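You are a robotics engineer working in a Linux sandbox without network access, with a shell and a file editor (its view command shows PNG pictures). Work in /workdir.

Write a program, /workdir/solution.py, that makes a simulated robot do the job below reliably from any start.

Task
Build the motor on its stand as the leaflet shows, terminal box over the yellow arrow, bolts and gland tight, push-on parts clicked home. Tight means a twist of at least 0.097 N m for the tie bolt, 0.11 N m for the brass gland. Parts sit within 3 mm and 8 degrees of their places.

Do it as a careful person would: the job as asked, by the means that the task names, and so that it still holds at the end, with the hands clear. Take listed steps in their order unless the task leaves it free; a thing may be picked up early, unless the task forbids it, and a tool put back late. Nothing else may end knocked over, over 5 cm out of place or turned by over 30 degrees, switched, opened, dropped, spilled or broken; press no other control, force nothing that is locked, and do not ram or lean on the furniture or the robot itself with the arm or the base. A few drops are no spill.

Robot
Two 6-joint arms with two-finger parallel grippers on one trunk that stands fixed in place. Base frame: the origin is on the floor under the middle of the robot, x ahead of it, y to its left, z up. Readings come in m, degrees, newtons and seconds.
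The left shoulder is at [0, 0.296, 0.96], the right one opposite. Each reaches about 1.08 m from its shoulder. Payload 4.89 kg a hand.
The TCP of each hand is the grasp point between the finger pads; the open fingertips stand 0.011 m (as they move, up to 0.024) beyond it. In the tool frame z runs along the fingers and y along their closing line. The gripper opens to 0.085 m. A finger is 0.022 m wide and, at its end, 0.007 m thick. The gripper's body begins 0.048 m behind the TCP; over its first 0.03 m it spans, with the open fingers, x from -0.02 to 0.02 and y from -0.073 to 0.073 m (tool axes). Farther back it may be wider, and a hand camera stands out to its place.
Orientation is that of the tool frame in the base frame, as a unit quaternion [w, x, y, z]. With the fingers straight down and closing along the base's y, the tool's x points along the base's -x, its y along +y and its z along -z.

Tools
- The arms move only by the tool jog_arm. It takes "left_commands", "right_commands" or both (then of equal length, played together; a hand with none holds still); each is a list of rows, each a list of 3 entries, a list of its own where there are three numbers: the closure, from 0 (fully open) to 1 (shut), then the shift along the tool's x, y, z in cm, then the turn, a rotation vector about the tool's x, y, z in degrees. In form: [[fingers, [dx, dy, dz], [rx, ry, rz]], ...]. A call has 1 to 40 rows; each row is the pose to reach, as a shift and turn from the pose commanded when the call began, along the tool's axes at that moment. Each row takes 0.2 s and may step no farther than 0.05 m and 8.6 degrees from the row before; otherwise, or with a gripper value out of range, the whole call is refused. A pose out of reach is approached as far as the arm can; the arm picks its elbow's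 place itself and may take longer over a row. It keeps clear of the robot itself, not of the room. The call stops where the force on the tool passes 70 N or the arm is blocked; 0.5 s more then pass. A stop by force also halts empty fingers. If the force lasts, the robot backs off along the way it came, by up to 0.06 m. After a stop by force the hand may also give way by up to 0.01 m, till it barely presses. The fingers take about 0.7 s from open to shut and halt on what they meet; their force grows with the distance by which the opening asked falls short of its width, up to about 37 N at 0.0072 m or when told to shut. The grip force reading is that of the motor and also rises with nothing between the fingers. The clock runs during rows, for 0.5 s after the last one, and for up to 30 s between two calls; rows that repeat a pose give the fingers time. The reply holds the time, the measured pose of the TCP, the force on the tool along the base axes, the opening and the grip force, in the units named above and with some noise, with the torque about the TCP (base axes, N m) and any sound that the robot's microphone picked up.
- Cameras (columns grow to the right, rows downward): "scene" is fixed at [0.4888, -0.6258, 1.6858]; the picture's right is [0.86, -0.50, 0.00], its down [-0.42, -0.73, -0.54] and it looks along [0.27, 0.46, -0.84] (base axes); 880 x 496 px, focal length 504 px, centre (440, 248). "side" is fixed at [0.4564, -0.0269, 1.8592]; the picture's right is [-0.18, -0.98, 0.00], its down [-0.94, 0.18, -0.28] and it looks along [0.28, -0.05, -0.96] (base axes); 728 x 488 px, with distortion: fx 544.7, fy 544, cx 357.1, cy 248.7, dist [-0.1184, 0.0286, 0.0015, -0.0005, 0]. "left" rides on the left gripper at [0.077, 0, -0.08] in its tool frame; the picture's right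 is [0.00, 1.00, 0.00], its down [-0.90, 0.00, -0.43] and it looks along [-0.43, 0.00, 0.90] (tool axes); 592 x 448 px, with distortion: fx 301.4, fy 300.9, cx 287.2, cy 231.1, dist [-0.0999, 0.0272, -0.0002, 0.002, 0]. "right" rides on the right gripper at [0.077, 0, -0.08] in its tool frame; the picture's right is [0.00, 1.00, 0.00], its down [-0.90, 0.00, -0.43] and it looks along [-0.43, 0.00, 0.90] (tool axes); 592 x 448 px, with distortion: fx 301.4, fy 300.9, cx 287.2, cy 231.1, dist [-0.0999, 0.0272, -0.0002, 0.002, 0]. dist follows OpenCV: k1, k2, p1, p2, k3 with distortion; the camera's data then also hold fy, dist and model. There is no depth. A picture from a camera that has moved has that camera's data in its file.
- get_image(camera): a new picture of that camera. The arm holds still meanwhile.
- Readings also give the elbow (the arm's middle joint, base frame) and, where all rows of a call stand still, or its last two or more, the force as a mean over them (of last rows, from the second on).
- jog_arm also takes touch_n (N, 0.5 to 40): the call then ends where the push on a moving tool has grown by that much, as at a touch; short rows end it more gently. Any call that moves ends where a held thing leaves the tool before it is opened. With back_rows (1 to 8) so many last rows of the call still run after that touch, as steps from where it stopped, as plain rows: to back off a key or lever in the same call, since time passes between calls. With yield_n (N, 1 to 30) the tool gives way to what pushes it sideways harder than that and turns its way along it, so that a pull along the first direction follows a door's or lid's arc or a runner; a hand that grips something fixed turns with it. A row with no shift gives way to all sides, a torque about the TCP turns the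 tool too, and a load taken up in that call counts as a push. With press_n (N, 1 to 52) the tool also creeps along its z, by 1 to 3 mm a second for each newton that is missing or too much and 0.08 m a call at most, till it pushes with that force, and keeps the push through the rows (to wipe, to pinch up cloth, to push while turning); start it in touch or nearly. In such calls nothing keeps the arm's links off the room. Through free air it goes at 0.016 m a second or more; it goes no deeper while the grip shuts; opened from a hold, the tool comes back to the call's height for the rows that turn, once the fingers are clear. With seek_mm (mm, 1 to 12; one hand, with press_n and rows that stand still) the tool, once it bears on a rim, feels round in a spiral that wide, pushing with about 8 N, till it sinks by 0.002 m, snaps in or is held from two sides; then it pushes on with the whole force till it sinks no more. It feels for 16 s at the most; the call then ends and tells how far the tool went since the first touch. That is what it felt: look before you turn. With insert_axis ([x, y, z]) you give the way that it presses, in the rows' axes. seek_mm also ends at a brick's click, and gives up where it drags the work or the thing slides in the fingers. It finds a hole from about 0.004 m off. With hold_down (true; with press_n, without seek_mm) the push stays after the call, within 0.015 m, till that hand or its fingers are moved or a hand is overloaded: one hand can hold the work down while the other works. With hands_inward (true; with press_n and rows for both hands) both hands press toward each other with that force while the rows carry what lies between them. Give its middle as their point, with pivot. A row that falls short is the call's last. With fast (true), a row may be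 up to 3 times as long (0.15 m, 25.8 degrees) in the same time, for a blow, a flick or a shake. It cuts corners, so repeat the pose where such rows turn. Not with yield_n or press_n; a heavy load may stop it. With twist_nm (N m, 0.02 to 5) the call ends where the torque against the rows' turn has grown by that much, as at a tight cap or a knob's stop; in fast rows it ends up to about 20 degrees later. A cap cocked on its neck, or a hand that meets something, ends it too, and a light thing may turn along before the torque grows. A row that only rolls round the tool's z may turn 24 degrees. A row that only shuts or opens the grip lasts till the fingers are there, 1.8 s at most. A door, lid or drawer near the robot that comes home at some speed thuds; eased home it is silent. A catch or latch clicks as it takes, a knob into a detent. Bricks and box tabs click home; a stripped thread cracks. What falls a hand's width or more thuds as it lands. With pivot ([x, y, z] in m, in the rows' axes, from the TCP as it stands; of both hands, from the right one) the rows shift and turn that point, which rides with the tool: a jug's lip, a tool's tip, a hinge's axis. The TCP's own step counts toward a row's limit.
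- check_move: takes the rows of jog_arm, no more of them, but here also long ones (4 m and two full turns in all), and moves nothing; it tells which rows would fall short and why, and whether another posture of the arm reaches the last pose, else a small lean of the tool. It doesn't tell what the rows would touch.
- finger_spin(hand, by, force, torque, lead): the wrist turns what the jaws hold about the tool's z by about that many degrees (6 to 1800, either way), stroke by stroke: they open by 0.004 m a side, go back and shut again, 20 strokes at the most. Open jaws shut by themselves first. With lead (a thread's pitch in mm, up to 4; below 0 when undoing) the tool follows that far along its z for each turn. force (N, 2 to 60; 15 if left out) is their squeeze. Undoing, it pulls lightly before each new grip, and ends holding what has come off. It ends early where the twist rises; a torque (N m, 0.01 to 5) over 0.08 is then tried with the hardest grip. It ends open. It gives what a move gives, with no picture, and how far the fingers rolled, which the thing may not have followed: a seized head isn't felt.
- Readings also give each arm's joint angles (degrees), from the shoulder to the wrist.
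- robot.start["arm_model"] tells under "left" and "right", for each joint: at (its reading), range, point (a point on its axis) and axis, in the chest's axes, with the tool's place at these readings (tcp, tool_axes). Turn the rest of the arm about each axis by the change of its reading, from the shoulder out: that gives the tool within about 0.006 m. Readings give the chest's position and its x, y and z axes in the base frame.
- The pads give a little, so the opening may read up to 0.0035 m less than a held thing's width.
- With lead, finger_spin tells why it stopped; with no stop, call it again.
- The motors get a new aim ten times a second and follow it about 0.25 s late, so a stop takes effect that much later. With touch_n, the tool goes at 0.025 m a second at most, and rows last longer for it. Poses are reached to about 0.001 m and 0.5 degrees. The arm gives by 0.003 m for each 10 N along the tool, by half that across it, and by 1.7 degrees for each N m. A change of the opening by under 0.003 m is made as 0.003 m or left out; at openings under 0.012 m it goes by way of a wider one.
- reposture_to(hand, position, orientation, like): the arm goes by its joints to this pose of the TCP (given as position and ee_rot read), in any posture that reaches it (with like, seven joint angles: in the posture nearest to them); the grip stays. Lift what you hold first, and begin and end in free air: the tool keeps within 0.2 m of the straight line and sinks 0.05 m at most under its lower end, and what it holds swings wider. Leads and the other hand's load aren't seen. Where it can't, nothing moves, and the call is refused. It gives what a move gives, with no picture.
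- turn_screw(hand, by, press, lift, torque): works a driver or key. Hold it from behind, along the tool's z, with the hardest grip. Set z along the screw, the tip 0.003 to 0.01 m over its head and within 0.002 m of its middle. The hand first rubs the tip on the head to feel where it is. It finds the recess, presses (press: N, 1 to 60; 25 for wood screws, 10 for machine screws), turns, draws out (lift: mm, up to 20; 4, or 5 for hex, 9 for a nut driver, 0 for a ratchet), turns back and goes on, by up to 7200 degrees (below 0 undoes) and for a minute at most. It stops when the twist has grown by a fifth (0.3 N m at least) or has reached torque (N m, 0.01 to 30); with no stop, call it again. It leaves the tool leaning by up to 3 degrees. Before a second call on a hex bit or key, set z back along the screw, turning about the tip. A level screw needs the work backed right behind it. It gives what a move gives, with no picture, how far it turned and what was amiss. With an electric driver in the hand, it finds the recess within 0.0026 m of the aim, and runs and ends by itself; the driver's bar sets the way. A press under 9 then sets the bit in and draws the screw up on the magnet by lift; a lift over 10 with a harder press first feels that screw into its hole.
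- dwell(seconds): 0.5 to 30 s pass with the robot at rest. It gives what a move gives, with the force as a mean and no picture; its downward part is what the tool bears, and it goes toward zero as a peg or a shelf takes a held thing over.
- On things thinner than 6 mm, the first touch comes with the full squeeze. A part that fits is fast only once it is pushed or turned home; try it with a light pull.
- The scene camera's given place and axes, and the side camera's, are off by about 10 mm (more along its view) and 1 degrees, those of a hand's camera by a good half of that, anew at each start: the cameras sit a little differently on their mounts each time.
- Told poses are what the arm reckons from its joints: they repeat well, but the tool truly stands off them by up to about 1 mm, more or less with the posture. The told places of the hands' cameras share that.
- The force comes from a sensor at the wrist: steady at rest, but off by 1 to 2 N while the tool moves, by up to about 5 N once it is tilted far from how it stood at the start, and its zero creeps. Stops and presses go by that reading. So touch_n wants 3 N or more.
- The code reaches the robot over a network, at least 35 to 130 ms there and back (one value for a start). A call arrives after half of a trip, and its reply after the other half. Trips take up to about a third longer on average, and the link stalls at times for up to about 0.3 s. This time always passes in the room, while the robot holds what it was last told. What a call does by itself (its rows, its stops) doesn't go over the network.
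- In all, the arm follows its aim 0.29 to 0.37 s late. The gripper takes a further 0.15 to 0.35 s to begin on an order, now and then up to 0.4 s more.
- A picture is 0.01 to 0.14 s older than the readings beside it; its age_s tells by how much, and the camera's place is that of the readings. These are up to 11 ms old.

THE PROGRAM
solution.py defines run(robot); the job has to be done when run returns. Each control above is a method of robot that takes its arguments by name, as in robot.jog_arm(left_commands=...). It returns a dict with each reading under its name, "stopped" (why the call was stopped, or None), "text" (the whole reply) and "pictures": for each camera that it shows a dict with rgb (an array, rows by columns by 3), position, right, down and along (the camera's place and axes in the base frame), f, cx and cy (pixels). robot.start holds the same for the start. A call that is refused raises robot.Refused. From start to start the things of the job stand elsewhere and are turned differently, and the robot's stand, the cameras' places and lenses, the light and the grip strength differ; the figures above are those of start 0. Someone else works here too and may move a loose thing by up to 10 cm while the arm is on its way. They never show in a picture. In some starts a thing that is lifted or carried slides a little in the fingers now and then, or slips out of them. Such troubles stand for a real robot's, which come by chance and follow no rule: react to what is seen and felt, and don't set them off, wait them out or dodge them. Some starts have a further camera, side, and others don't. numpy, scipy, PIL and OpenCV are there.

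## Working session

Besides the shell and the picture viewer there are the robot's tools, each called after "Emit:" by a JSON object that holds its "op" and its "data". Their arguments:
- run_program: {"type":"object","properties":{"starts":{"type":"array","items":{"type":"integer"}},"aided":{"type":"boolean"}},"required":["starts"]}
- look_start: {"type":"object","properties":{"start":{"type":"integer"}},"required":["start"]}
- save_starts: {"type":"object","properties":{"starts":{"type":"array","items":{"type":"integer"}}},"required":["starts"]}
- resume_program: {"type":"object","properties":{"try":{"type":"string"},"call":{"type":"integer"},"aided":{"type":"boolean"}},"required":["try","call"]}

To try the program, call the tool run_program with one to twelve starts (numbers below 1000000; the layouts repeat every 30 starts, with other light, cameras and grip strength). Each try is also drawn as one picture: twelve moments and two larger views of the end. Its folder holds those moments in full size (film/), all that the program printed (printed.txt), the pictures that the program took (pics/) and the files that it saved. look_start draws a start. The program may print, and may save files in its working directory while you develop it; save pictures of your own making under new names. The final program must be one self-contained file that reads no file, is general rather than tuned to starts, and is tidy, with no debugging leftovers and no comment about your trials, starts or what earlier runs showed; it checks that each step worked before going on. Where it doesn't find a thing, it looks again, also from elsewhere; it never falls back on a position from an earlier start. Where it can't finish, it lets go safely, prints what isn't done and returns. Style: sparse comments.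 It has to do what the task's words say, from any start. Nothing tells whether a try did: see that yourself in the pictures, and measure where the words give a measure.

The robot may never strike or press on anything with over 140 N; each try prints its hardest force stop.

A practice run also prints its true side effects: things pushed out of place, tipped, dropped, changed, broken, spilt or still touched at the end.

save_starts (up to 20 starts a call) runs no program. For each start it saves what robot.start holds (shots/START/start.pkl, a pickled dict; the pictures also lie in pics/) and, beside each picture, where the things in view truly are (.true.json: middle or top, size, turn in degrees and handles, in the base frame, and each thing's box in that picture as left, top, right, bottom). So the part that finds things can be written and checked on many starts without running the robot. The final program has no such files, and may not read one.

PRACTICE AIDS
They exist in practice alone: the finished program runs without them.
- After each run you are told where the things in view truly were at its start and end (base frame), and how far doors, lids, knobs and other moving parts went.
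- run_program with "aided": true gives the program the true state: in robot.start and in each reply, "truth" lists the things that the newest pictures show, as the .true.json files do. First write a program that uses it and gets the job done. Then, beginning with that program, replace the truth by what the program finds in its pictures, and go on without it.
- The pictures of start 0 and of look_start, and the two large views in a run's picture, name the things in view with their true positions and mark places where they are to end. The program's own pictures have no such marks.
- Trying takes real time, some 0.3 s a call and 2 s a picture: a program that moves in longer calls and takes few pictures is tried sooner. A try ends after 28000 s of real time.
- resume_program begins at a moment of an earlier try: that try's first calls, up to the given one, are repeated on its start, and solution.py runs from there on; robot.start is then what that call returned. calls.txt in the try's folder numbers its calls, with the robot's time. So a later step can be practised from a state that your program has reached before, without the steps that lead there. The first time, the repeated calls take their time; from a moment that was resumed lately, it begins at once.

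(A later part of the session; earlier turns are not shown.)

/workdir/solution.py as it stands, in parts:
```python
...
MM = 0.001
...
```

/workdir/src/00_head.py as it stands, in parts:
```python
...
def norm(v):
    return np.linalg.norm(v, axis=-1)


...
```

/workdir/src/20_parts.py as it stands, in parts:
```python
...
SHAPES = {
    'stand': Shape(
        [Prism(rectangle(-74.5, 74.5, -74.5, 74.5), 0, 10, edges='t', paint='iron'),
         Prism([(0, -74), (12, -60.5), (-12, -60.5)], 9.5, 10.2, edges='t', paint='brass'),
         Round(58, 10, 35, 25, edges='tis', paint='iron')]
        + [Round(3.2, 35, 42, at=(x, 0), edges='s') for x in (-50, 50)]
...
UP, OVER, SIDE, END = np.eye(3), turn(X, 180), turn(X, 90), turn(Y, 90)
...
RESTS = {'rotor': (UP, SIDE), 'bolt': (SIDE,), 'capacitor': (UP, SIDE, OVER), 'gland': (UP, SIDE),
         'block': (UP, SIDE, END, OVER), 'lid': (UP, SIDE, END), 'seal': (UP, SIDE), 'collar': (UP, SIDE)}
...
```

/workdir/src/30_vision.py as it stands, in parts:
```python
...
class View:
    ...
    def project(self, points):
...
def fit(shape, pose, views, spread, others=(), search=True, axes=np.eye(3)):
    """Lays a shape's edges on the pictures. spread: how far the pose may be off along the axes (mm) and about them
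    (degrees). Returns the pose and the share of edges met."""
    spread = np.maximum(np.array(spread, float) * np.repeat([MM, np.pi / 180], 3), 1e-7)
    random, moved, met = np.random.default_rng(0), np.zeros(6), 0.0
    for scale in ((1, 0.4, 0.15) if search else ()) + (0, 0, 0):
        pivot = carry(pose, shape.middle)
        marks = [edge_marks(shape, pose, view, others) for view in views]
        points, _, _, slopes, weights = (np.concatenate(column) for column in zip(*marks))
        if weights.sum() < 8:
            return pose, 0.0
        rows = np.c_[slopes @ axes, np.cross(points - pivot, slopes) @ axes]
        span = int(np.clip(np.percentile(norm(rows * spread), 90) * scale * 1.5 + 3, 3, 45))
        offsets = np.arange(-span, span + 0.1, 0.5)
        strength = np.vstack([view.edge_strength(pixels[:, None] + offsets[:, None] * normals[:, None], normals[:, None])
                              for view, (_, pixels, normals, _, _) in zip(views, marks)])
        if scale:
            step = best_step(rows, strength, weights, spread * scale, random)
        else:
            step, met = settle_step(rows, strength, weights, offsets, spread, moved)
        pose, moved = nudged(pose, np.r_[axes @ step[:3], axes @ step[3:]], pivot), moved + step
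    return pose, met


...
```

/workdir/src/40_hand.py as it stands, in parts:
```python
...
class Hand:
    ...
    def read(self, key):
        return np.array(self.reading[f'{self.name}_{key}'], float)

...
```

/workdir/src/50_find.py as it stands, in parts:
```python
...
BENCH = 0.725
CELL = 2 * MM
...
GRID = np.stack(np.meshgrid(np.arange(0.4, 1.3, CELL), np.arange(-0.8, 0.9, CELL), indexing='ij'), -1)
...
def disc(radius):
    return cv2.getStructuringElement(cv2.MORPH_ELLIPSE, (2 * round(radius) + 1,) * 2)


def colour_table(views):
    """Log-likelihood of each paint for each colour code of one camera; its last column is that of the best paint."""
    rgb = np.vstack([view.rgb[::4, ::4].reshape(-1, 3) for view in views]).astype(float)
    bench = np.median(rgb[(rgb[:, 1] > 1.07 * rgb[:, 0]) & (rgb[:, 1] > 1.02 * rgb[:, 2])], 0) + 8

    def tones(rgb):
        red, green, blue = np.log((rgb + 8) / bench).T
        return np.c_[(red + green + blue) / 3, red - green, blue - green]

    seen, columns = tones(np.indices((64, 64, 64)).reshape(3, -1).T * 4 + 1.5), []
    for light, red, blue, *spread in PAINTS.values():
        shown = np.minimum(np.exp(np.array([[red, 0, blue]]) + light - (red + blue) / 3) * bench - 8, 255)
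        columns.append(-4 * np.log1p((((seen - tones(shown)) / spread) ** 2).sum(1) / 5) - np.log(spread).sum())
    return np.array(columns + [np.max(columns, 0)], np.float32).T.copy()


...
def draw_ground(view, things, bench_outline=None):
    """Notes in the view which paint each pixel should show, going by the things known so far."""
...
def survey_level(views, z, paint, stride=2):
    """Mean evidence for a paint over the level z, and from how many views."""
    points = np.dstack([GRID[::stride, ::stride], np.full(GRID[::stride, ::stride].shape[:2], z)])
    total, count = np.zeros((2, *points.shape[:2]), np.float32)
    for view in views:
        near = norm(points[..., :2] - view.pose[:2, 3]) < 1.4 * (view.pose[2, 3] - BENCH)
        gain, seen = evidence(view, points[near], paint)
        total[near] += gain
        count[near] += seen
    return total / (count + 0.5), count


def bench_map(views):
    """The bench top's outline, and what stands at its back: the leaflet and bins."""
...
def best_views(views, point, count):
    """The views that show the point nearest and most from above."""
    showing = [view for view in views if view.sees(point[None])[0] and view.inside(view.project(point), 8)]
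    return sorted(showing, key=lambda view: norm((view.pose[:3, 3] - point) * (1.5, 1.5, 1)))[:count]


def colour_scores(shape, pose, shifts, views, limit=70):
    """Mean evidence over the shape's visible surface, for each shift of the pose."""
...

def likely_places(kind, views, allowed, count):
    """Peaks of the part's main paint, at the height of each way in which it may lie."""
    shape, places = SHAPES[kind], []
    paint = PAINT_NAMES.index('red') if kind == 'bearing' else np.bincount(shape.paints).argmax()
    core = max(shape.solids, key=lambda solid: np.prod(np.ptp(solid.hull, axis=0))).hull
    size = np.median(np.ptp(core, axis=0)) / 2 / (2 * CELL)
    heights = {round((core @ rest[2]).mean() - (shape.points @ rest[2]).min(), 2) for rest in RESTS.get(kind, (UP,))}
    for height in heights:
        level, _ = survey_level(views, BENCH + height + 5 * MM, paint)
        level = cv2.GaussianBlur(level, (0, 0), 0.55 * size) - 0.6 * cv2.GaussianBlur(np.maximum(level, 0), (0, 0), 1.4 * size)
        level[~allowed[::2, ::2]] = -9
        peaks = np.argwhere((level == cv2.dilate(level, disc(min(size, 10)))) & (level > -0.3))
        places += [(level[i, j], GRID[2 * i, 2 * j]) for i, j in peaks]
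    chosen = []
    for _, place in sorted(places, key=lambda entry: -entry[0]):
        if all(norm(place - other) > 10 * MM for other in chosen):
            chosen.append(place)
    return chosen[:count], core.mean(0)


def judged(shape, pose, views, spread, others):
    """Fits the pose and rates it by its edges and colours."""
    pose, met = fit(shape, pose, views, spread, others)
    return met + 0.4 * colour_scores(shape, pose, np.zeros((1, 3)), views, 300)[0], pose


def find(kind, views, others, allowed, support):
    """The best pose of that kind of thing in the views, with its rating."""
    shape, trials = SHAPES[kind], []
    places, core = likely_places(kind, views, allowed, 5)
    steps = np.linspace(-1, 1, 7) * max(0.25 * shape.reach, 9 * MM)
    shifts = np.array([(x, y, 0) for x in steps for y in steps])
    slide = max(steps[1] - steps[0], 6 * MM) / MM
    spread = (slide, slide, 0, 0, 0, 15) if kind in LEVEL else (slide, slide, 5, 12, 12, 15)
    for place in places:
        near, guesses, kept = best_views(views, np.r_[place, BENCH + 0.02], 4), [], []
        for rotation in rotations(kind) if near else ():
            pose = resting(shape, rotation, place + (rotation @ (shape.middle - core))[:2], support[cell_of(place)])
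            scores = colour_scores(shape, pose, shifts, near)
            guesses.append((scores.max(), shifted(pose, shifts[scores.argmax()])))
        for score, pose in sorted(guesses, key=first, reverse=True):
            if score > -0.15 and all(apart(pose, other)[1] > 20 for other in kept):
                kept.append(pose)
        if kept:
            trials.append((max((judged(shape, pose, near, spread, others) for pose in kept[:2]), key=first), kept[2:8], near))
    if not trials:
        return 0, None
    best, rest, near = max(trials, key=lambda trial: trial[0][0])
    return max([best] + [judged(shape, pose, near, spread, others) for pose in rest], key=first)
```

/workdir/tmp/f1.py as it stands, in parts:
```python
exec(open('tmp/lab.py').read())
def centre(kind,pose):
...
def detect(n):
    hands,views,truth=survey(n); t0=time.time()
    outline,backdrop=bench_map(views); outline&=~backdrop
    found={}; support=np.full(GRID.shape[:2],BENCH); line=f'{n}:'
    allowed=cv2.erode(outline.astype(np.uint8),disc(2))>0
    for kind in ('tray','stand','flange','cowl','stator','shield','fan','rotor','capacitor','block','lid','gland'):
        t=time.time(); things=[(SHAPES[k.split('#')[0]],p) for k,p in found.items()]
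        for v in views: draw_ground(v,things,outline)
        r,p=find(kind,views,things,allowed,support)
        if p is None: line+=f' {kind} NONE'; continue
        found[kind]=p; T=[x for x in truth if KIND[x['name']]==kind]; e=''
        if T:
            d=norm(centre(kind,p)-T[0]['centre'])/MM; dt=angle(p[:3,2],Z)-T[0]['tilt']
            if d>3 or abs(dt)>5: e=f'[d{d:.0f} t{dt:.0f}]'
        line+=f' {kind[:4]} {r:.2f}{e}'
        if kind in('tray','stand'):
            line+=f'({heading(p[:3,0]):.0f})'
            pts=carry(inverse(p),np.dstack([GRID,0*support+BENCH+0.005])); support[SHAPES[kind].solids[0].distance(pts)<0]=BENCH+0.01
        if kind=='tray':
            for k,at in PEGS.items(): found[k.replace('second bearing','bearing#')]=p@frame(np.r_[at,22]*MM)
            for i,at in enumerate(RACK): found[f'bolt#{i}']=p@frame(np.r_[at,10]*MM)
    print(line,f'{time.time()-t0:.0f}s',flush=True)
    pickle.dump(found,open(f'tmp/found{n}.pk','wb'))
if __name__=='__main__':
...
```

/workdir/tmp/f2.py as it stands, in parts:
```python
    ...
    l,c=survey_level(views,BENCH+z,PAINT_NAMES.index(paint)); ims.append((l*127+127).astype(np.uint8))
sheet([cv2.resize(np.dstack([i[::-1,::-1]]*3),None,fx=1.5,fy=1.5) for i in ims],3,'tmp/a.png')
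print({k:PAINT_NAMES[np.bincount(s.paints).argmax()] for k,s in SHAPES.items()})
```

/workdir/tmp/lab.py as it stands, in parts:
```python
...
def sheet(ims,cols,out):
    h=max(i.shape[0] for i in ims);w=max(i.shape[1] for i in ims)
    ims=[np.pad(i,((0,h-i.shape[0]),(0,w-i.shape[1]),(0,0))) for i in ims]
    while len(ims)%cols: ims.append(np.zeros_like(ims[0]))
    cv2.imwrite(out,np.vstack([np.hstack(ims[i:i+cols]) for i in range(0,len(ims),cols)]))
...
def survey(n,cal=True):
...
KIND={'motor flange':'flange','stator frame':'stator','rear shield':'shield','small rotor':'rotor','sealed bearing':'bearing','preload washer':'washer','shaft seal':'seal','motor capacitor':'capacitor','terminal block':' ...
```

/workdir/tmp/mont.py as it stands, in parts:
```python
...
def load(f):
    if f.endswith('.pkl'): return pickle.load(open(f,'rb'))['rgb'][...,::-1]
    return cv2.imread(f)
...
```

```bash
cd /workdir && python - <<'E'
s=open('src/30_vision.py').read()
s=s.replace("Returns the pose and the share of edges met.","Returns the pose, the share of edges met and their whole length in pixels.")
s=s.replace("            return pose, 0.0\n","            return pose, 0.0, 0.0\n").replace("    return pose, met\n","    return pose, met, weights.sum()\n")
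open('src/30_vision.py','w').write(s)
s=open('src/50_find.py').read()
a=s.index("def likely_places("); b=s.index("def find(")
s=s[:a]+'''def likely_places(kind, views, allowed, count):
    """Peaks of the paint of the part's most telling solid, at its height in each way that the part may lie."""
    shape, places, chosen = SHAPES[kind], [], []
    core = shape.solids[CORES.get(kind, 0)]
    radius, bore = np.median(np.ptp(core.hull, axis=0)) / 2, getattr(core, 'bore', 0) * (kind == 'stator')
    rho = norm(np.indices((2 * int(1.5 * radius / (2 * CELL)) + 5,) * 2).T - int(1.5 * radius / (2 * CELL)) - 2) * 2 * CELL
    inner, outer = (rho <= radius) & (rho >= bore), rho > radius + 2 * CELL
    heights = {round((core.hull @ rest[2]).mean() - (shape.points @ rest[2]).min(), 2) for rest in RESTS.get(kind, (UP,))}
    for height in heights:
        level = survey_level(views, BENCH + height + 5 * MM, PAINT_NAMES.index(core.paint))
        level = cv2.filter2D(level, -1, inner / inner.sum()) - 0.6 * cv2.filter2D(np.maximum(level, 0), -1, outer / outer.sum())
        level[~allowed[::2, ::2]] = -9
        peaks = np.argwhere((level == cv2.dilate(level, disc(min(radius / (2 * CELL), 10)))) & (level > -0.5))
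        places += [(level[i, j], GRID[2 * i, 2 * j]) for i, j in peaks]
    for _, place in sorted(places, key=first, reverse=True):
        if all(norm(place - other) > 10 * MM for other in chosen):
            chosen.append(place)
    return chosen[:count], core.hull.mean(0)


def judged(shape, pose, views, spread, others):
    """Fits the pose. Returns its rating by edges and colours, the pose, and how much of its edges is seen."""
    pose, met, length = fit(shape, pose, views, spread, others)
    return met + 0.4 * colour_scores(shape, pose, np.zeros((1, 3)), views, 300)[0], pose, length


def likeliest(trials):
    """Of fits to the same views, the one that explains the most."""
    usual = np.mean([length for _, _, length in trials]) + 1
    return max(trials, key=lambda trial: (trial[0] - 0.75) * (1 + trial[2] / usual))[:2]


'''+s[b:]
s=s.replace("    return max([best] + [judged(shape, pose, near, spread, others) for pose in rest], key=first)","    return likeliest([best] + [judged(shape, pose, near, spread, others) for pose in rest])")
s=s.replace("    return total / (count + 0.5), count\n","    return total / (count + 0.5)\n").replace('"""Mean evidence for a paint over the level z, and from how many views."""','"""Mean evidence for a paint over the level z."""')
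s=s.replace("    return np.array(columns + [np.max","    plain = np.max([columns[PAINT_NAMES.index(name)] for name in ('white', 'grey', 'dark')], 0)\n    columns[PAINT_NAMES.index('steel')] = np.maximum(columns[PAINT_NAMES.index('steel')], plain - 1)\n    return np.array(columns + [np.max")
s=s.replace("if score > -0.15 and","if score > -0.3 and")
open('src/50_find.py','w').write(s)
open('src/20_parts.py','a').write("CORES = {'stator': 2, 'bearing': 1, 'rotor': 3, 'gland': 1, 'bolt': 1}\n")
E
export OMP_NUM_THREADS=1 OPENBLAS_NUM_THREADS=1; time python tmp/f1.py
```

```text
1: tray 1.17(-0) stan 1.11(-90) flan 1.20 cowl 1.18 stat 1.11 shie 1.17 fan 1.22 roto 0.80 capa 1.16 bloc 1.27[d1 t179] lid 1.14 glan 1.00[d1 t-6] 20s
0: tray 1.16(4) stan 1.15(-90) flan 1.23 cowl 1.18 stat 1.04 shie 1.18 fan 1.17 roto 0.87 capa 1.15 bloc 1.28 lid 1.21 glan 0.95 21s
3: tray 1.20(-0) stan 1.13(-90) flan 1.13 cowl 1.16 stat 1.11 shie 1.15 fan 1.29 roto 0.77 capa 1.18 bloc 1.22[d1 t179] lid 1.25 glan 0.99 21s
6: tray 1.17(2) stan 1.09(-90) flan 1.10 cowl 1.14 stat 1.14 shie 1.10 fan 1.18 roto 0.93 capa 1.13 bloc 1.20 lid 1.13 glan 0.85 21s
8: tray 1.19(0) stan 1.06(-90) flan 1.09 cowl 1.10 stat 1.01 shie 1.15 fan 1.24 roto 0.81 capa 1.11 bloc 1.29[d1 t140] lid 1.26 glan 0.92 21s
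9: tray 1.08(3) stan 1.19(-90) flan 1.12 cowl 1.14 stat 1.08 shie 1.12 fan 1.19 roto 0.89 capa 1.22 bloc 1.29 lid 1.16 glan 1.03 21s
11: tray 1.17(0) stan 1.15(-90) flan 1.17 cowl 1.17 stat 1.10 shie 1.18 fan 1.26 roto 0.81 capa 1.07 bloc 1.27[d1 t139] lid 0.81[d65 t81] glan 1.05 20s
16: tray 1.12(0) stan 1.09(-90) flan 0.93 cowl 1.20 stat 1.04 shie 0.99 fan 1.20 roto 0.30[d583 t11] capa 1.09 bloc 1.11 lid 1.22 glan 0.86 21s
19: tray 1.19(-3) stan 1.11(-90) flan 1.11 cowl 1.20 stat 1.05 shie 1.13 fan 1.09 roto 0.79 capa 1.15 bloc 1.27 lid 1.22 glan 0.88 21s
22: tray 1.08(-0) stan 1.16(-90) flan 1.13 cowl 1.14 stat 1.08[d3 t0] shie 1.09 fan 1.21 roto 0.88 capa 1.02 bloc 1.13 lid 1.21 glan 1.02 23s
24: tray 1.15(-0) stan 1.10(-90) flan 1.13 cowl 1.15 stat 1.11 shie 1.06 fan 1.24 roto 0.41[d652 t-80] capa 1.06 bloc 1.30 lid 1.27 glan 0.96 20s
25: tray 1.19(-1) stan 1.01(-90) flan 1.07 cowl 1.19 stat 1.05 shie 1.13 fan 1.27 roto 0.83 capa 1.09 bloc 1.22 lid 1.19 glan 1.01 20s
real	2m8.574s
user	4m13.211s
sys	0m0.291s
```

```bash
cd /workdir && cat > tmp/f3.py <<'E'
exec(open('tmp/lab.py').read())
ims=[]
for arg in sys.argv[1:]:
    n,kind=arg.split(':'); n=int(n)
    hands,views,truth=survey(n); found=pickle.load(open(f'tmp/found{n}.pk','rb'))
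    outline,backdrop=bench_map(views); outline&=~backdrop
    keys=list(found); things=[(SHAPES[k.split('#')[0]],found[k]) for k in keys[:keys.index(kind)]]
    for v in views: draw_ground(v,things,outline)
    c=np.array([t for t in truth if KIND[t['name']]==kind][0]['centre'])
    pl,_=likely_places(kind,views,outline,12); print(arg,[int(norm(p-c[:2])/MM) for p in pl])
    for v in best_views(views,c,5):
        uv=v.project(c); h=45 if kind=='rotor' else 28; s=150/h; M=np.array([[-s,0,s*(uv[0]+h)],[0,-s,s*(uv[1]+h)]])
        ims.append(cv2.warpAffine(v.rgb[...,::-1].copy(),M,(300,300),flags=cv2.INTER_CUBIC))
    while len(ims)%5: ims.append(ims[0]*0)
sheet(ims,5,'tmp/a.png')
E
python tmp/f3.py 16:rotor 24:rotor 11:lid 1:block
```

```text
16:rotor [274, 606, 461, 558, 593, 593, 331, 1, 496, 459, 397, 594]
24:rotor [262, 739, 657, 244, 511, 369, 585, 504, 405, 762, 547, 640]
11:lid [3, 664, 563, 69, 583, 401, 547, 501, 58, 555, 545, 730]
1:block [0, 754, 647, 1004, 156, 176, 967, 1012, 667, 409, 470, 440]
```

View /workdir/tmp/a.png

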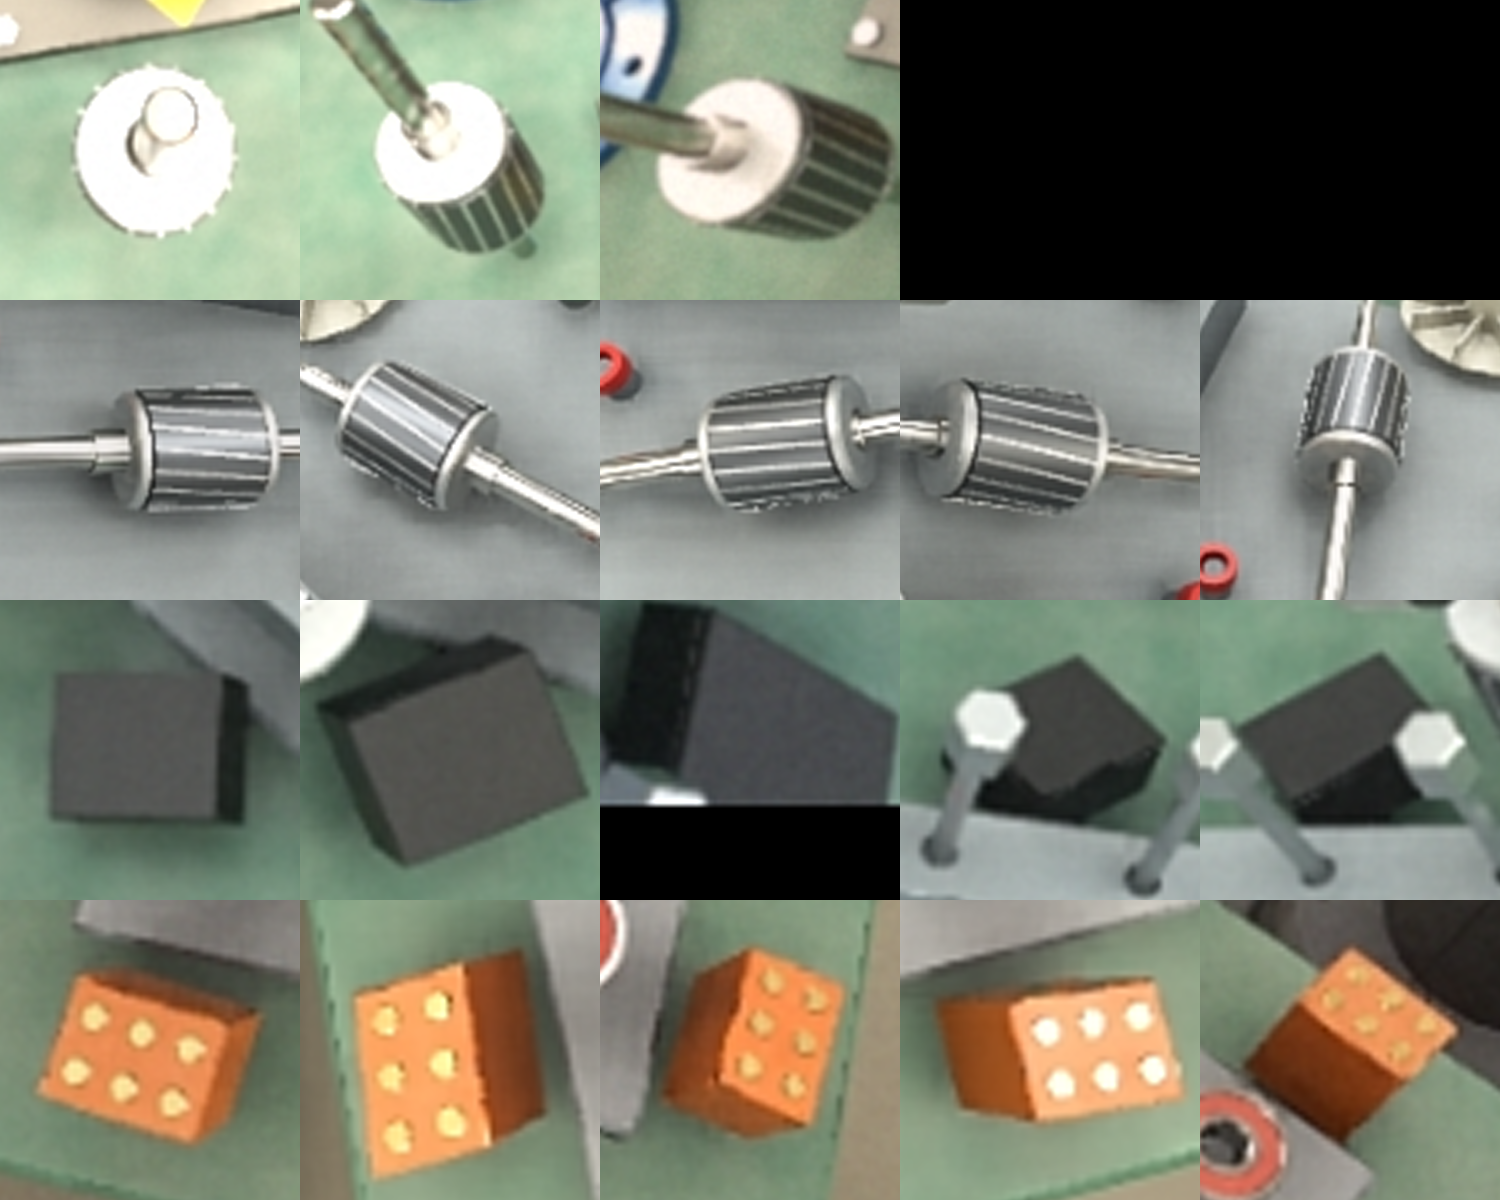

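```bash
cd /workdir && ls && wc -l src/* dev/* && cat build.sh && cat src/00_head.py src/10_solids.py src/20_parts.py
```

```text
__pycache__
build.sh
dev
pics
runs
shots
solution.py
src
start0
tmp
   88 src/00_head.py
  174 src/10_solids.py
   94 src/20_parts.py
  182 src/30_vision.py
   72 src/35_calib.py
  104 src/40_hand.py
  197 src/50_find.py
   60 dev/base.py
   14 dev/e1.py
   39 dev/e2.py
   51 dev/e3.py
   26 dev/kin.py
   19 dev/survey.py
 1120 total
#!/bin/bash
cd /workdir; cat src/*.py "$@" > solution.py; python -m py_compile solution.py && wc -l solution.py
"""Builds the small motor on its stand in the order of the leaflet."""
import itertools
import operator

import cv2
import numpy as np
from scipy.optimize import least_squares
from scipy.spatial.transform import Rotation

MM = 0.001
X, Y, Z = np.eye(3)
first = operator.itemgetter(0)


class Trouble(Exception):
    """A step did not go as planned."""


# ---------------------------------------------------------------- poses

def turn(axis, degrees):
    return cv2.Rodrigues(np.asarray(axis, float) * np.radians(degrees))[0]


def frame(position=(0, 0, 0), rotation=None):
    pose = np.eye(4)
    pose[:3, 3] = position
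    if rotation is not None:
        pose[:3, :3] = rotation
    return pose


def inverse(pose):
    return frame(-pose[:3, :3].T @ pose[:3, 3], pose[:3, :3].T)


def carry(pose, points):
    return np.asarray(points) @ pose[:3, :3].T + pose[:3, 3]


def shifted(pose, by):
    return frame(pose[:3, 3] + by, pose[:3, :3])


def nudged(pose, step, pivot):
    """The pose turned by the rotation vector step[3:] about pivot and moved by step[:3]."""
    rotation = cv2.Rodrigues(np.array(step[3:], float))[0]
    return frame(pivot + step[:3] - rotation @ pivot, rotation) @ pose


def rotvec(rotation):
    return Rotation.from_matrix(rotation).as_rotvec()


def between(a, b, share):
    rotation = cv2.Rodrigues(share * rotvec(b[:3, :3] @ a[:3, :3].T))[0] @ a[:3, :3]
    return frame(a[:3, 3] + share * (b[:3, 3] - a[:3, 3]), rotation)


def apart(a, b):
    """Distance and angle (degrees) between two poses."""
    return norm(a[:3, 3] - b[:3, 3]), np.degrees(norm(rotvec(a[:3, :3].T @ b[:3, :3])))


def norm(v):
    return np.linalg.norm(v, axis=-1)


def unit(v):
    v = np.asarray(v, float)
    return v / np.maximum(norm(v), 1e-12)[..., None]


def angle(a, b):
    return np.degrees(np.arccos(np.clip(unit(a) @ unit(b), -1, 1)))


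def heading(v):
    return np.degrees(np.arctan2(v[1], v[0]))


def wrapped(degrees, period=360):
    return (degrees + period / 2) % period - period / 2


def polar(radius, degrees):
    return radius * np.array([np.cos(np.radians(degrees)), np.sin(np.radians(degrees))])


# ---------------------------------------------------------------- solids (given in mm)

SKIN = 0.4 * MM
# Brightness, red and blue as logarithms against the bench top's colour, then how much each of them varies.
PAINTS = {
    'bench': (-0.05, 0, 0, 0.25, 0.05, 0.05), 'grey': (0.15, 0.16, 0.16, 0.22, 0.04, 0.04),
    'iron': (-0.1, 0.23, 0.09, 0.3, 0.04, 0.04), 'steel': (0, 0.13, 0.13, 0.5, 0.07, 0.07),
    'white': (0.5, 0.19, 0.11, 0.17, 0.045, 0.05), 'dark': (-0.65, 0.17, 0.16, 0.25, 0.05, 0.06),
    'blue': (-0.2, -0.1, 0.42, 0.5, 0.22, 0.13), 'green': (-0.05, -0.38, -0.22, 0.3, 0.1, 0.07),
    'red': (0, 0.8, 0.02, 0.3, 0.2, 0.1), 'orange': (0.1, 0.6, -0.33, 0.3, 0.15, 0.14),
    'brass': (0.25, 0.24, -0.22, 0.35, 0.07, 0.13),
}
PAINT_NAMES, PAINT_TABLE = list(PAINTS), np.array(list(PAINTS.values()))


def segment(a, b):
    """Points and tangents along a straight edge, each standing for about 2 mm of it."""
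    a, b = np.array(a, float), np.array(b, float)
    count = max(1, round(norm(b - a) / 2))
    points = a + (np.arange(count)[:, None] + 0.5) / count * (b - a)
    return np.hstack([points * MM, np.tile(unit(b - a), (count, 1))])


def outline(corners, z):
    return np.vstack([segment((*a, z), (*b, z)) for a, b in zip(corners, np.roll(corners, -1, 0))])


def circle(radius, z, at=(0, 0)):
    a = np.linspace(0, 2 * np.pi, max(12, round(np.pi * radius)), endpoint=False)
    c, s = np.cos(a), np.sin(a)
    return np.c_[(at[0] + radius * c) * MM, (at[1] + radius * s) * MM, 0 * a + z * MM, -s, c, 0 * a]


def rectangle(x0, x1, y0, y1):
    return np.array([(x0, y0), (x1, y0), (x1, y1), (x0, y1)], float)


def hexagon(flats, at=(0, 0)):
    return np.array([polar(flats / np.sqrt(3), 60 * k) for k in range(6)]) + at


def turned(corners, degrees):
    return np.asarray(corners, float) @ turn(Z, degrees)[:2, :2].T


def slab(start, step, low, high):
    step = np.where(np.abs(step) < 1e-9, 1e-9, step)
    a, b = (low - start) / step, (high - start) / step
    return np.maximum(np.minimum(a, b), 0), np.minimum(np.maximum(a, b), 1)


def corner_distance(side, end):
    return np.hypot(np.maximum(side, 0), np.maximum(end, 0)) + np.minimum(np.maximum(side, end), 0)


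class Round:
    """A cylinder or tube along z. Of its edges, 't' is the top, 'b' the bottom, 'i' the bore, 's' the sides."""

    def __init__(self, radius, z0, z1, bore=0, at=(0, 0), edges='tbis', paint='steel'):
        self.radius, self.z0, self.z1, self.bore = radius * MM, z0 * MM, z1 * MM, bore * MM
        self.at, self.paint = np.array(at) * MM, paint
        rims = (('t', radius, z1), ('b', radius, z0), ('i', bore, z1))
        self.lines = [circle(r, z, at) for key, r, z in rims if key in edges and r]
        self.side = segment((0, 0, z0), (0, 0, z1)) if 's' in edges else None
        self.hull = np.array([(*(polar(radius, a) + at), z) for a in range(0, 360, 15) for z in (z0, z1)]) * MM

    def contours(self, eye):
        towards = eye[:2] - self.at
        if self.side is None or norm(towards) < 1.05 * self.radius:
            return []
        half = np.degrees(np.arccos(self.radius / norm(towards)))
        return [self.side + np.r_[self.at + polar(self.radius, heading(towards) + sign * half), 0, 0, 0, 0]
                for sign in (-1, 1)]

    def distance(self, points):
        rho = np.hypot(points[..., 0] - self.at[0], points[..., 1] - self.at[1])
        side = np.maximum(rho - self.radius, self.bore - rho) if self.bore else rho - self.radius
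        return corner_distance(side, np.maximum(self.z0 - points[..., 2], points[..., 2] - self.z1))

    def hides(self, eye, points):
        step, start = points - eye, eye[:2] - self.at
        a = step[:, 0] ** 2 + step[:, 1] ** 2 + 1e-12
        middle = -(step[:, :2] @ start) / a

        def half(radius):
            return np.sqrt(np.maximum(middle ** 2 - (start @ start - radius ** 2) / a, 0))

        enter, leave = slab(eye[2], step[:, 2], self.z0 + SKIN, self.z1 - SKIN)
        outer = half(self.radius - SKIN)
        enter, leave = np.maximum(enter, middle - outer), np.minimum(leave, middle + outer)
        if not self.bore:
            return enter < leave
        inner = half(self.bore + SKIN)
        return (enter < leave) & ((enter < middle - inner) | (leave > middle + inner))

    def surface(self, spacing):
        """Points with outward normals."""
        rows = []
        heights = np.linspace(self.z0, self.z1, int((self.z1 - self.z0) / spacing) + 2)
        radii = np.linspace(self.bore, self.radius, int((self.radius - self.bore) / spacing) + 2)
        rings = [(self.radius, z, 1, 0) for z in heights]
        rings += [(r, z, 0, up) for r in (radii[1:] + radii[:-1]) / 2 for z, up in ((self.z0, -1), (self.z1, 1))]
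        for r, z, out, up in rings:
            a = np.linspace(0, 2 * np.pi, max(6, int(2 * np.pi * r / spacing)), endpoint=False)
            c, s = np.cos(a), np.sin(a)
            rows.append(np.c_[self.at[0] + r * c, self.at[1] + r * s, 0 * a + z, out * c, out * s, 0 * a + up])
        return np.vstack(rows)


class Prism:
    """A convex outline (anticlockwise) raised along z; edges as for Round."""

    def __init__(self, corners, z0, z1, edges='tbs', paint='steel'):
        corners = np.array(corners, float)
        self.corners, self.z0, self.z1, self.paint = corners * MM, z0 * MM, z1 * MM, paint
        along = unit(np.roll(corners, -1, 0) - corners)
        self.normals = np.c_[along[:, 1], -along[:, 0]]
        self.offsets = (self.normals * self.corners).sum(1)
        self.hull = np.array([(*corner, z) for corner in corners for z in (z0, z1)]) * MM
        self.lines = [outline(corners, z) for key, z in (('t', z1), ('b', z0)) if key in edges]
        if 's' in edges:
            self.lines += [segment((*c, z0), (*c, z1)) for c in corners]

    def contours(self, eye):
        return []

    def distance(self, points):
        side = (points[..., :2] @ self.normals.T - self.offsets).max(-1)
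        return corner_distance(side, np.maximum(self.z0 - points[..., 2], points[..., 2] - self.z1))

    def hides(self, eye, points):
        step = points - eye
        enter, leave = slab(eye[2], step[:, 2], self.z0 + SKIN, self.z1 - SKIN)
        a, b = slab(self.normals @ eye[:2], step[:, :2] @ self.normals.T, -10.0, self.offsets - SKIN)
        return np.maximum(enter, a.max(1)) < np.minimum(leave, b.min(1))

    def surface(self, spacing):
        rows = []
        heights = np.linspace(self.z0, self.z1, int((self.z1 - self.z0) / spacing) + 2)
        for a, b, normal in zip(self.corners, np.roll(self.corners, -1, 0), self.normals):
            for share in np.linspace(0, 1, int(norm(b - a) / spacing) + 1, endpoint=False):
                rows += [(*(a + share * (b - a)), z, *normal, 0) for z in heights]
        low, high = self.corners.min(0), self.corners.max(0)
        grid = [np.linspace(a, b, int((b - a) / spacing) + 3)[1:-1] for a, b in zip(low, high)]
        for point in itertools.product(*grid):
            if (self.normals @ point < self.offsets).all():
                rows += [(*point, self.z0, 0, 0, -1), (*point, self.z1, 0, 0, 1)]
        return np.array(rows)


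class Shape:
    """Solids and further visible lines of one rigid thing."""

    def __init__(self, solids, lines=(), spacing=4 * MM):
        self.solids = solids
        self.lines = [line for solid in solids for line in solid.lines] + list(lines)
        skins = [solid.surface(spacing) for solid in solids]
        paints = np.concatenate([[PAINT_NAMES.index(solid.paint)] * len(skin) for solid, skin in zip(solids, skins)])
        skin = np.vstack(skins)
        outside = self.distance(skin[:, :3] + 0.5 * MM * skin[:, 3:]) > -0.1 * MM
        self.points, self.normals, self.paints = skin[outside, :3], skin[outside, 3:], paints[outside]
        self.middle = (self.points.min(0) + self.points.max(0)) / 2
        self.reach = norm(self.points - self.middle).max()

    def distance(self, points):
        return np.min([solid.distance(points) for solid in self.solids], 0)

    def hides(self, eye, points):
        return np.any([solid.hides(eye, points) for solid in self.solids], 0)

    def edges(self, eye):
        return self.lines + [line for solid in self.solids for line in solid.contours(eye)]


# ---------------------------------------------------------------- the parts, each upright with its foot at z = 0

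QUARTERS = (0, 90, 180, 270)
EARS = [polar(50, 45 + a) for a in QUARTERS]
BOX, BOSS, CUP = (0, -80), (40, -80), (-74, 0)
RACK = [(91, 34.5 - 48 * k) for k in range(4)]
PEGS = {'bearing': (-94, 112), 'second bearing': (-94, 52), 'washer': (-94, -8), 'seal': (-94, -63), 'collar': (35, 30)}
HOLDER = (75, 105)


def stator_shape():
    fins = [a + b for a in QUARTERS for b in (-28, -17, -5.6, 5.6, 17, 28)]
    comb = [(38, -21), (47.5, -25.5), (53.5, -6), (53.5, 6), (47.5, 25.5), (38, 21)]
    rim = np.vstack([circle(43, 80), circle(39.6, 80)])
    rim = rim[np.abs(wrapped(np.degrees(np.arctan2(rim[:, 1], rim[:, 0])) - 45, 90)) > 6]
    lines = [rim, np.vstack([segment((*polar(44, a), 77), (*polar(53.5, a), 77)) for a in fins])]
    lines += [circle(32.5, 76), outline(rectangle(-16.5, 16.5, -12, 12) + BOX, 48)]
    solids = [Round(43, 0, 80, 39.6, edges='', paint='blue'), Round(39.6, 10, 66, 23, edges='', paint='dark'),
              Round(33, 66, 76, 26, edges='', paint='orange'),
              Prism(rectangle(-22, 22, -18, 18) + BOX, 0, 43, paint='blue'),
              Prism(rectangle(-18.5, 18.5, -14.5, 14.5) + BOX, 43, 48, edges='t', paint='blue'),
              Prism(rectangle(-12, 12, -63, -53), 0, 36, edges='', paint='blue'),
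              Round(11.5, 0, 49, 8.3, BOSS, paint='blue'), Round(17.3, 2, 33.5, 15.5, CUP, paint='dark')]
    solids += [Prism(turned(comb, a), 3, 77, edges='', paint='blue') for a in QUARTERS]
    return Shape(solids, lines)


def shield_shape():
    ear = [(38, -14), (58, -6), (58, 6), (38, 14)]
    edge = [(43, -13), (58, -6), (58, 6), (43, 13)] + [polar(45, a) for a in (30, 45, 60)]
    solids = [Round(45, 0, 12, edges='', paint='blue'), Round(21, 12, 25.5, 6.5, edges='tis', paint='blue')]
    solids += [Prism(turned(ear, 45 + a), 0, 12, edges='', paint='blue') for a in QUARTERS]
    lines = [outline(np.vstack([turned(edge, 45 + a) for a in QUARTERS]), 12)]
    return Shape(solids, lines + [circle(3.5, 12, at) for at in EARS])


def fan_shape():
    blades = [Prism(turned(rectangle(12, 41, -0.7, 0.7), 40 * k), 2, 14, edges='', paint='white') for k in range(9)]
    return Shape([Round(42, 0, 2, edges='t', paint='white'), Round(12, 2, 27, 5.8, edges='tis', paint='white')] + blades)


def ring_shape(radius, height, bore, paint):
    return Shape([Round(radius, 0, height, bore, paint=paint)], (), 2.5 * MM)


SHAPES = {
    'stand': Shape(
        [Prism(rectangle(-74.5, 74.5, -74.5, 74.5), 0, 10, edges='t', paint='iron'),
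         Prism([(0, -74), (12, -60.5), (-12, -60.5)], 9.5, 10.2, edges='t', paint='brass'),
         Round(58, 10, 35, 25, edges='tis', paint='iron')]
        + [Round(3.2, 35, 42, at=(x, 0), edges='s') for x in (-50, 50)]
        + [Round(5, 10, 14, at=(x, y), edges='t') for x in (-65, 65) for y in (-65, 65)], (), 8 * MM),
    'tray': Shape(
        [Prism(rectangle(-128, 120, -150, 147), 0, 10, edges='t', paint='grey'), Round(20, 10, 55, 6, HOLDER),
         Prism(rectangle(79, 103, -128, 48), 10, 50)]
        + [Round(6, 10, 22, at=at, edges='') for at in PEGS.values()],
        [circle(4.2, 50, at) for at in RACK], 8 * MM),
    'flange': Shape(
        [Round(60, 0, 8, edges='t', paint='blue'), Round(21, 8, 20, 16.5, edges='tis', paint='blue'),
         Round(39.5, 8, 12, 36.5, edges='ti', paint='blue')]
        + [Round(5.1, 8, 16.6, 3, at, edges='ts', paint='blue') for at in EARS],
        [circle(4, 8, polar(50, a)) for a in QUARTERS] + [circle(8, 12.6)]),
    'bearing': Shape([Round(16, 0, 10, 13.5), Round(13.5, 0, 10, 8.3, edges='i', paint='red'),
                      Round(8.3, 0, 10, 5.9, edges='i')], (), 2.5 * MM),
    'stator': stator_shape(),
    'rotor': Shape([Round(4, 0, 20, edges='bs'), Round(5, 20, 47, edges='s'), Round(20.5, 47, 96.5, edges='tb'),
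                    Round(22, 51, 93), Round(7, 96.5, 110, edges='ts'), Round(5, 110, 175, edges='ts')]),
    'washer': ring_shape(15, 4, 6, 'dark'),
    'shield': shield_shape(),
    'bolt': Shape([Round(2.7, 0, 85, edges='bs'), Prism(hexagon(13), 85, 99)], (), 3 * MM),
    'capacitor': Shape([Round(15, 0, 36, edges='tbs', paint='white'), Round(15, 36, 48, edges='ts', paint='dark'),
                        Round(15, 48, 56, edges='ts', paint='white')]),
    'block': Shape([Prism(rectangle(-16, 16, -11, 11), 0, 34, paint='orange')]
                   + [Round(2.5, 33.5, 34.3, at=(x, y), edges='t', paint='brass') for x in (-10, 0, 10) for y in (-5, 5)],
                   (), 3 * MM),
    'gland': Shape([Round(7.2, 0, 9, edges='bs', paint='brass'), Prism(hexagon(20), 9, 21, paint='brass'),
                    Round(8.8, 21, 27, edges='s', paint='brass'), Round(5.2, 27, 31, edges='t', paint='brass')], (), 2.5 * MM),
    'lid': Shape([Prism(rectangle(-22, 22, -18, 18), 0, 22, paint='dark')], [outline(rectangle(-19, 19, -15, 15), 0)], 3 * MM),
    'seal': ring_shape(11, 8, 6, 'green'),
    'fan': fan_shape(),
    'collar': ring_shape(9.3, 8, 5.8, 'red'),
    'cowl': Shape([Round(61, 0, 66, edges='tbs', paint='blue'), Round(56, 66, 71.5, edges='t', paint='blue'),
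                   Round(16.6, 71.5, 87, edges='ts', paint='blue')], [circle(r, 71.5) for r in (32, 34.5, 48.7)], 6 * MM),
}

# The turn about its axis after which a thing is the same again (0: round), and the ways in which it may lie.
UP, OVER, SIDE, END = np.eye(3), turn(X, 180), turn(X, 90), turn(Y, 90)
PERIODS = {'stand': 360, 'tray': 360, 'stator': 360, 'flange': 90, 'shield': 90, 'block': 180, 'lid': 180,
           'gland': 60, 'bolt': 60}
RESTS = {'rotor': (UP, SIDE), 'bolt': (SIDE,), 'capacitor': (UP, SIDE, OVER), 'gland': (UP, SIDE),
         'block': (UP, SIDE, END, OVER), 'lid': (UP, SIDE, END), 'seal': (UP, SIDE), 'collar': (UP, SIDE)}
LEVEL = ('stand', 'tray', 'stator', 'flange', 'shield', 'cowl')
CORES = {'stator': 2, 'bearing': 1, 'rotor': 3, 'gland': 1, 'bolt': 1}
```

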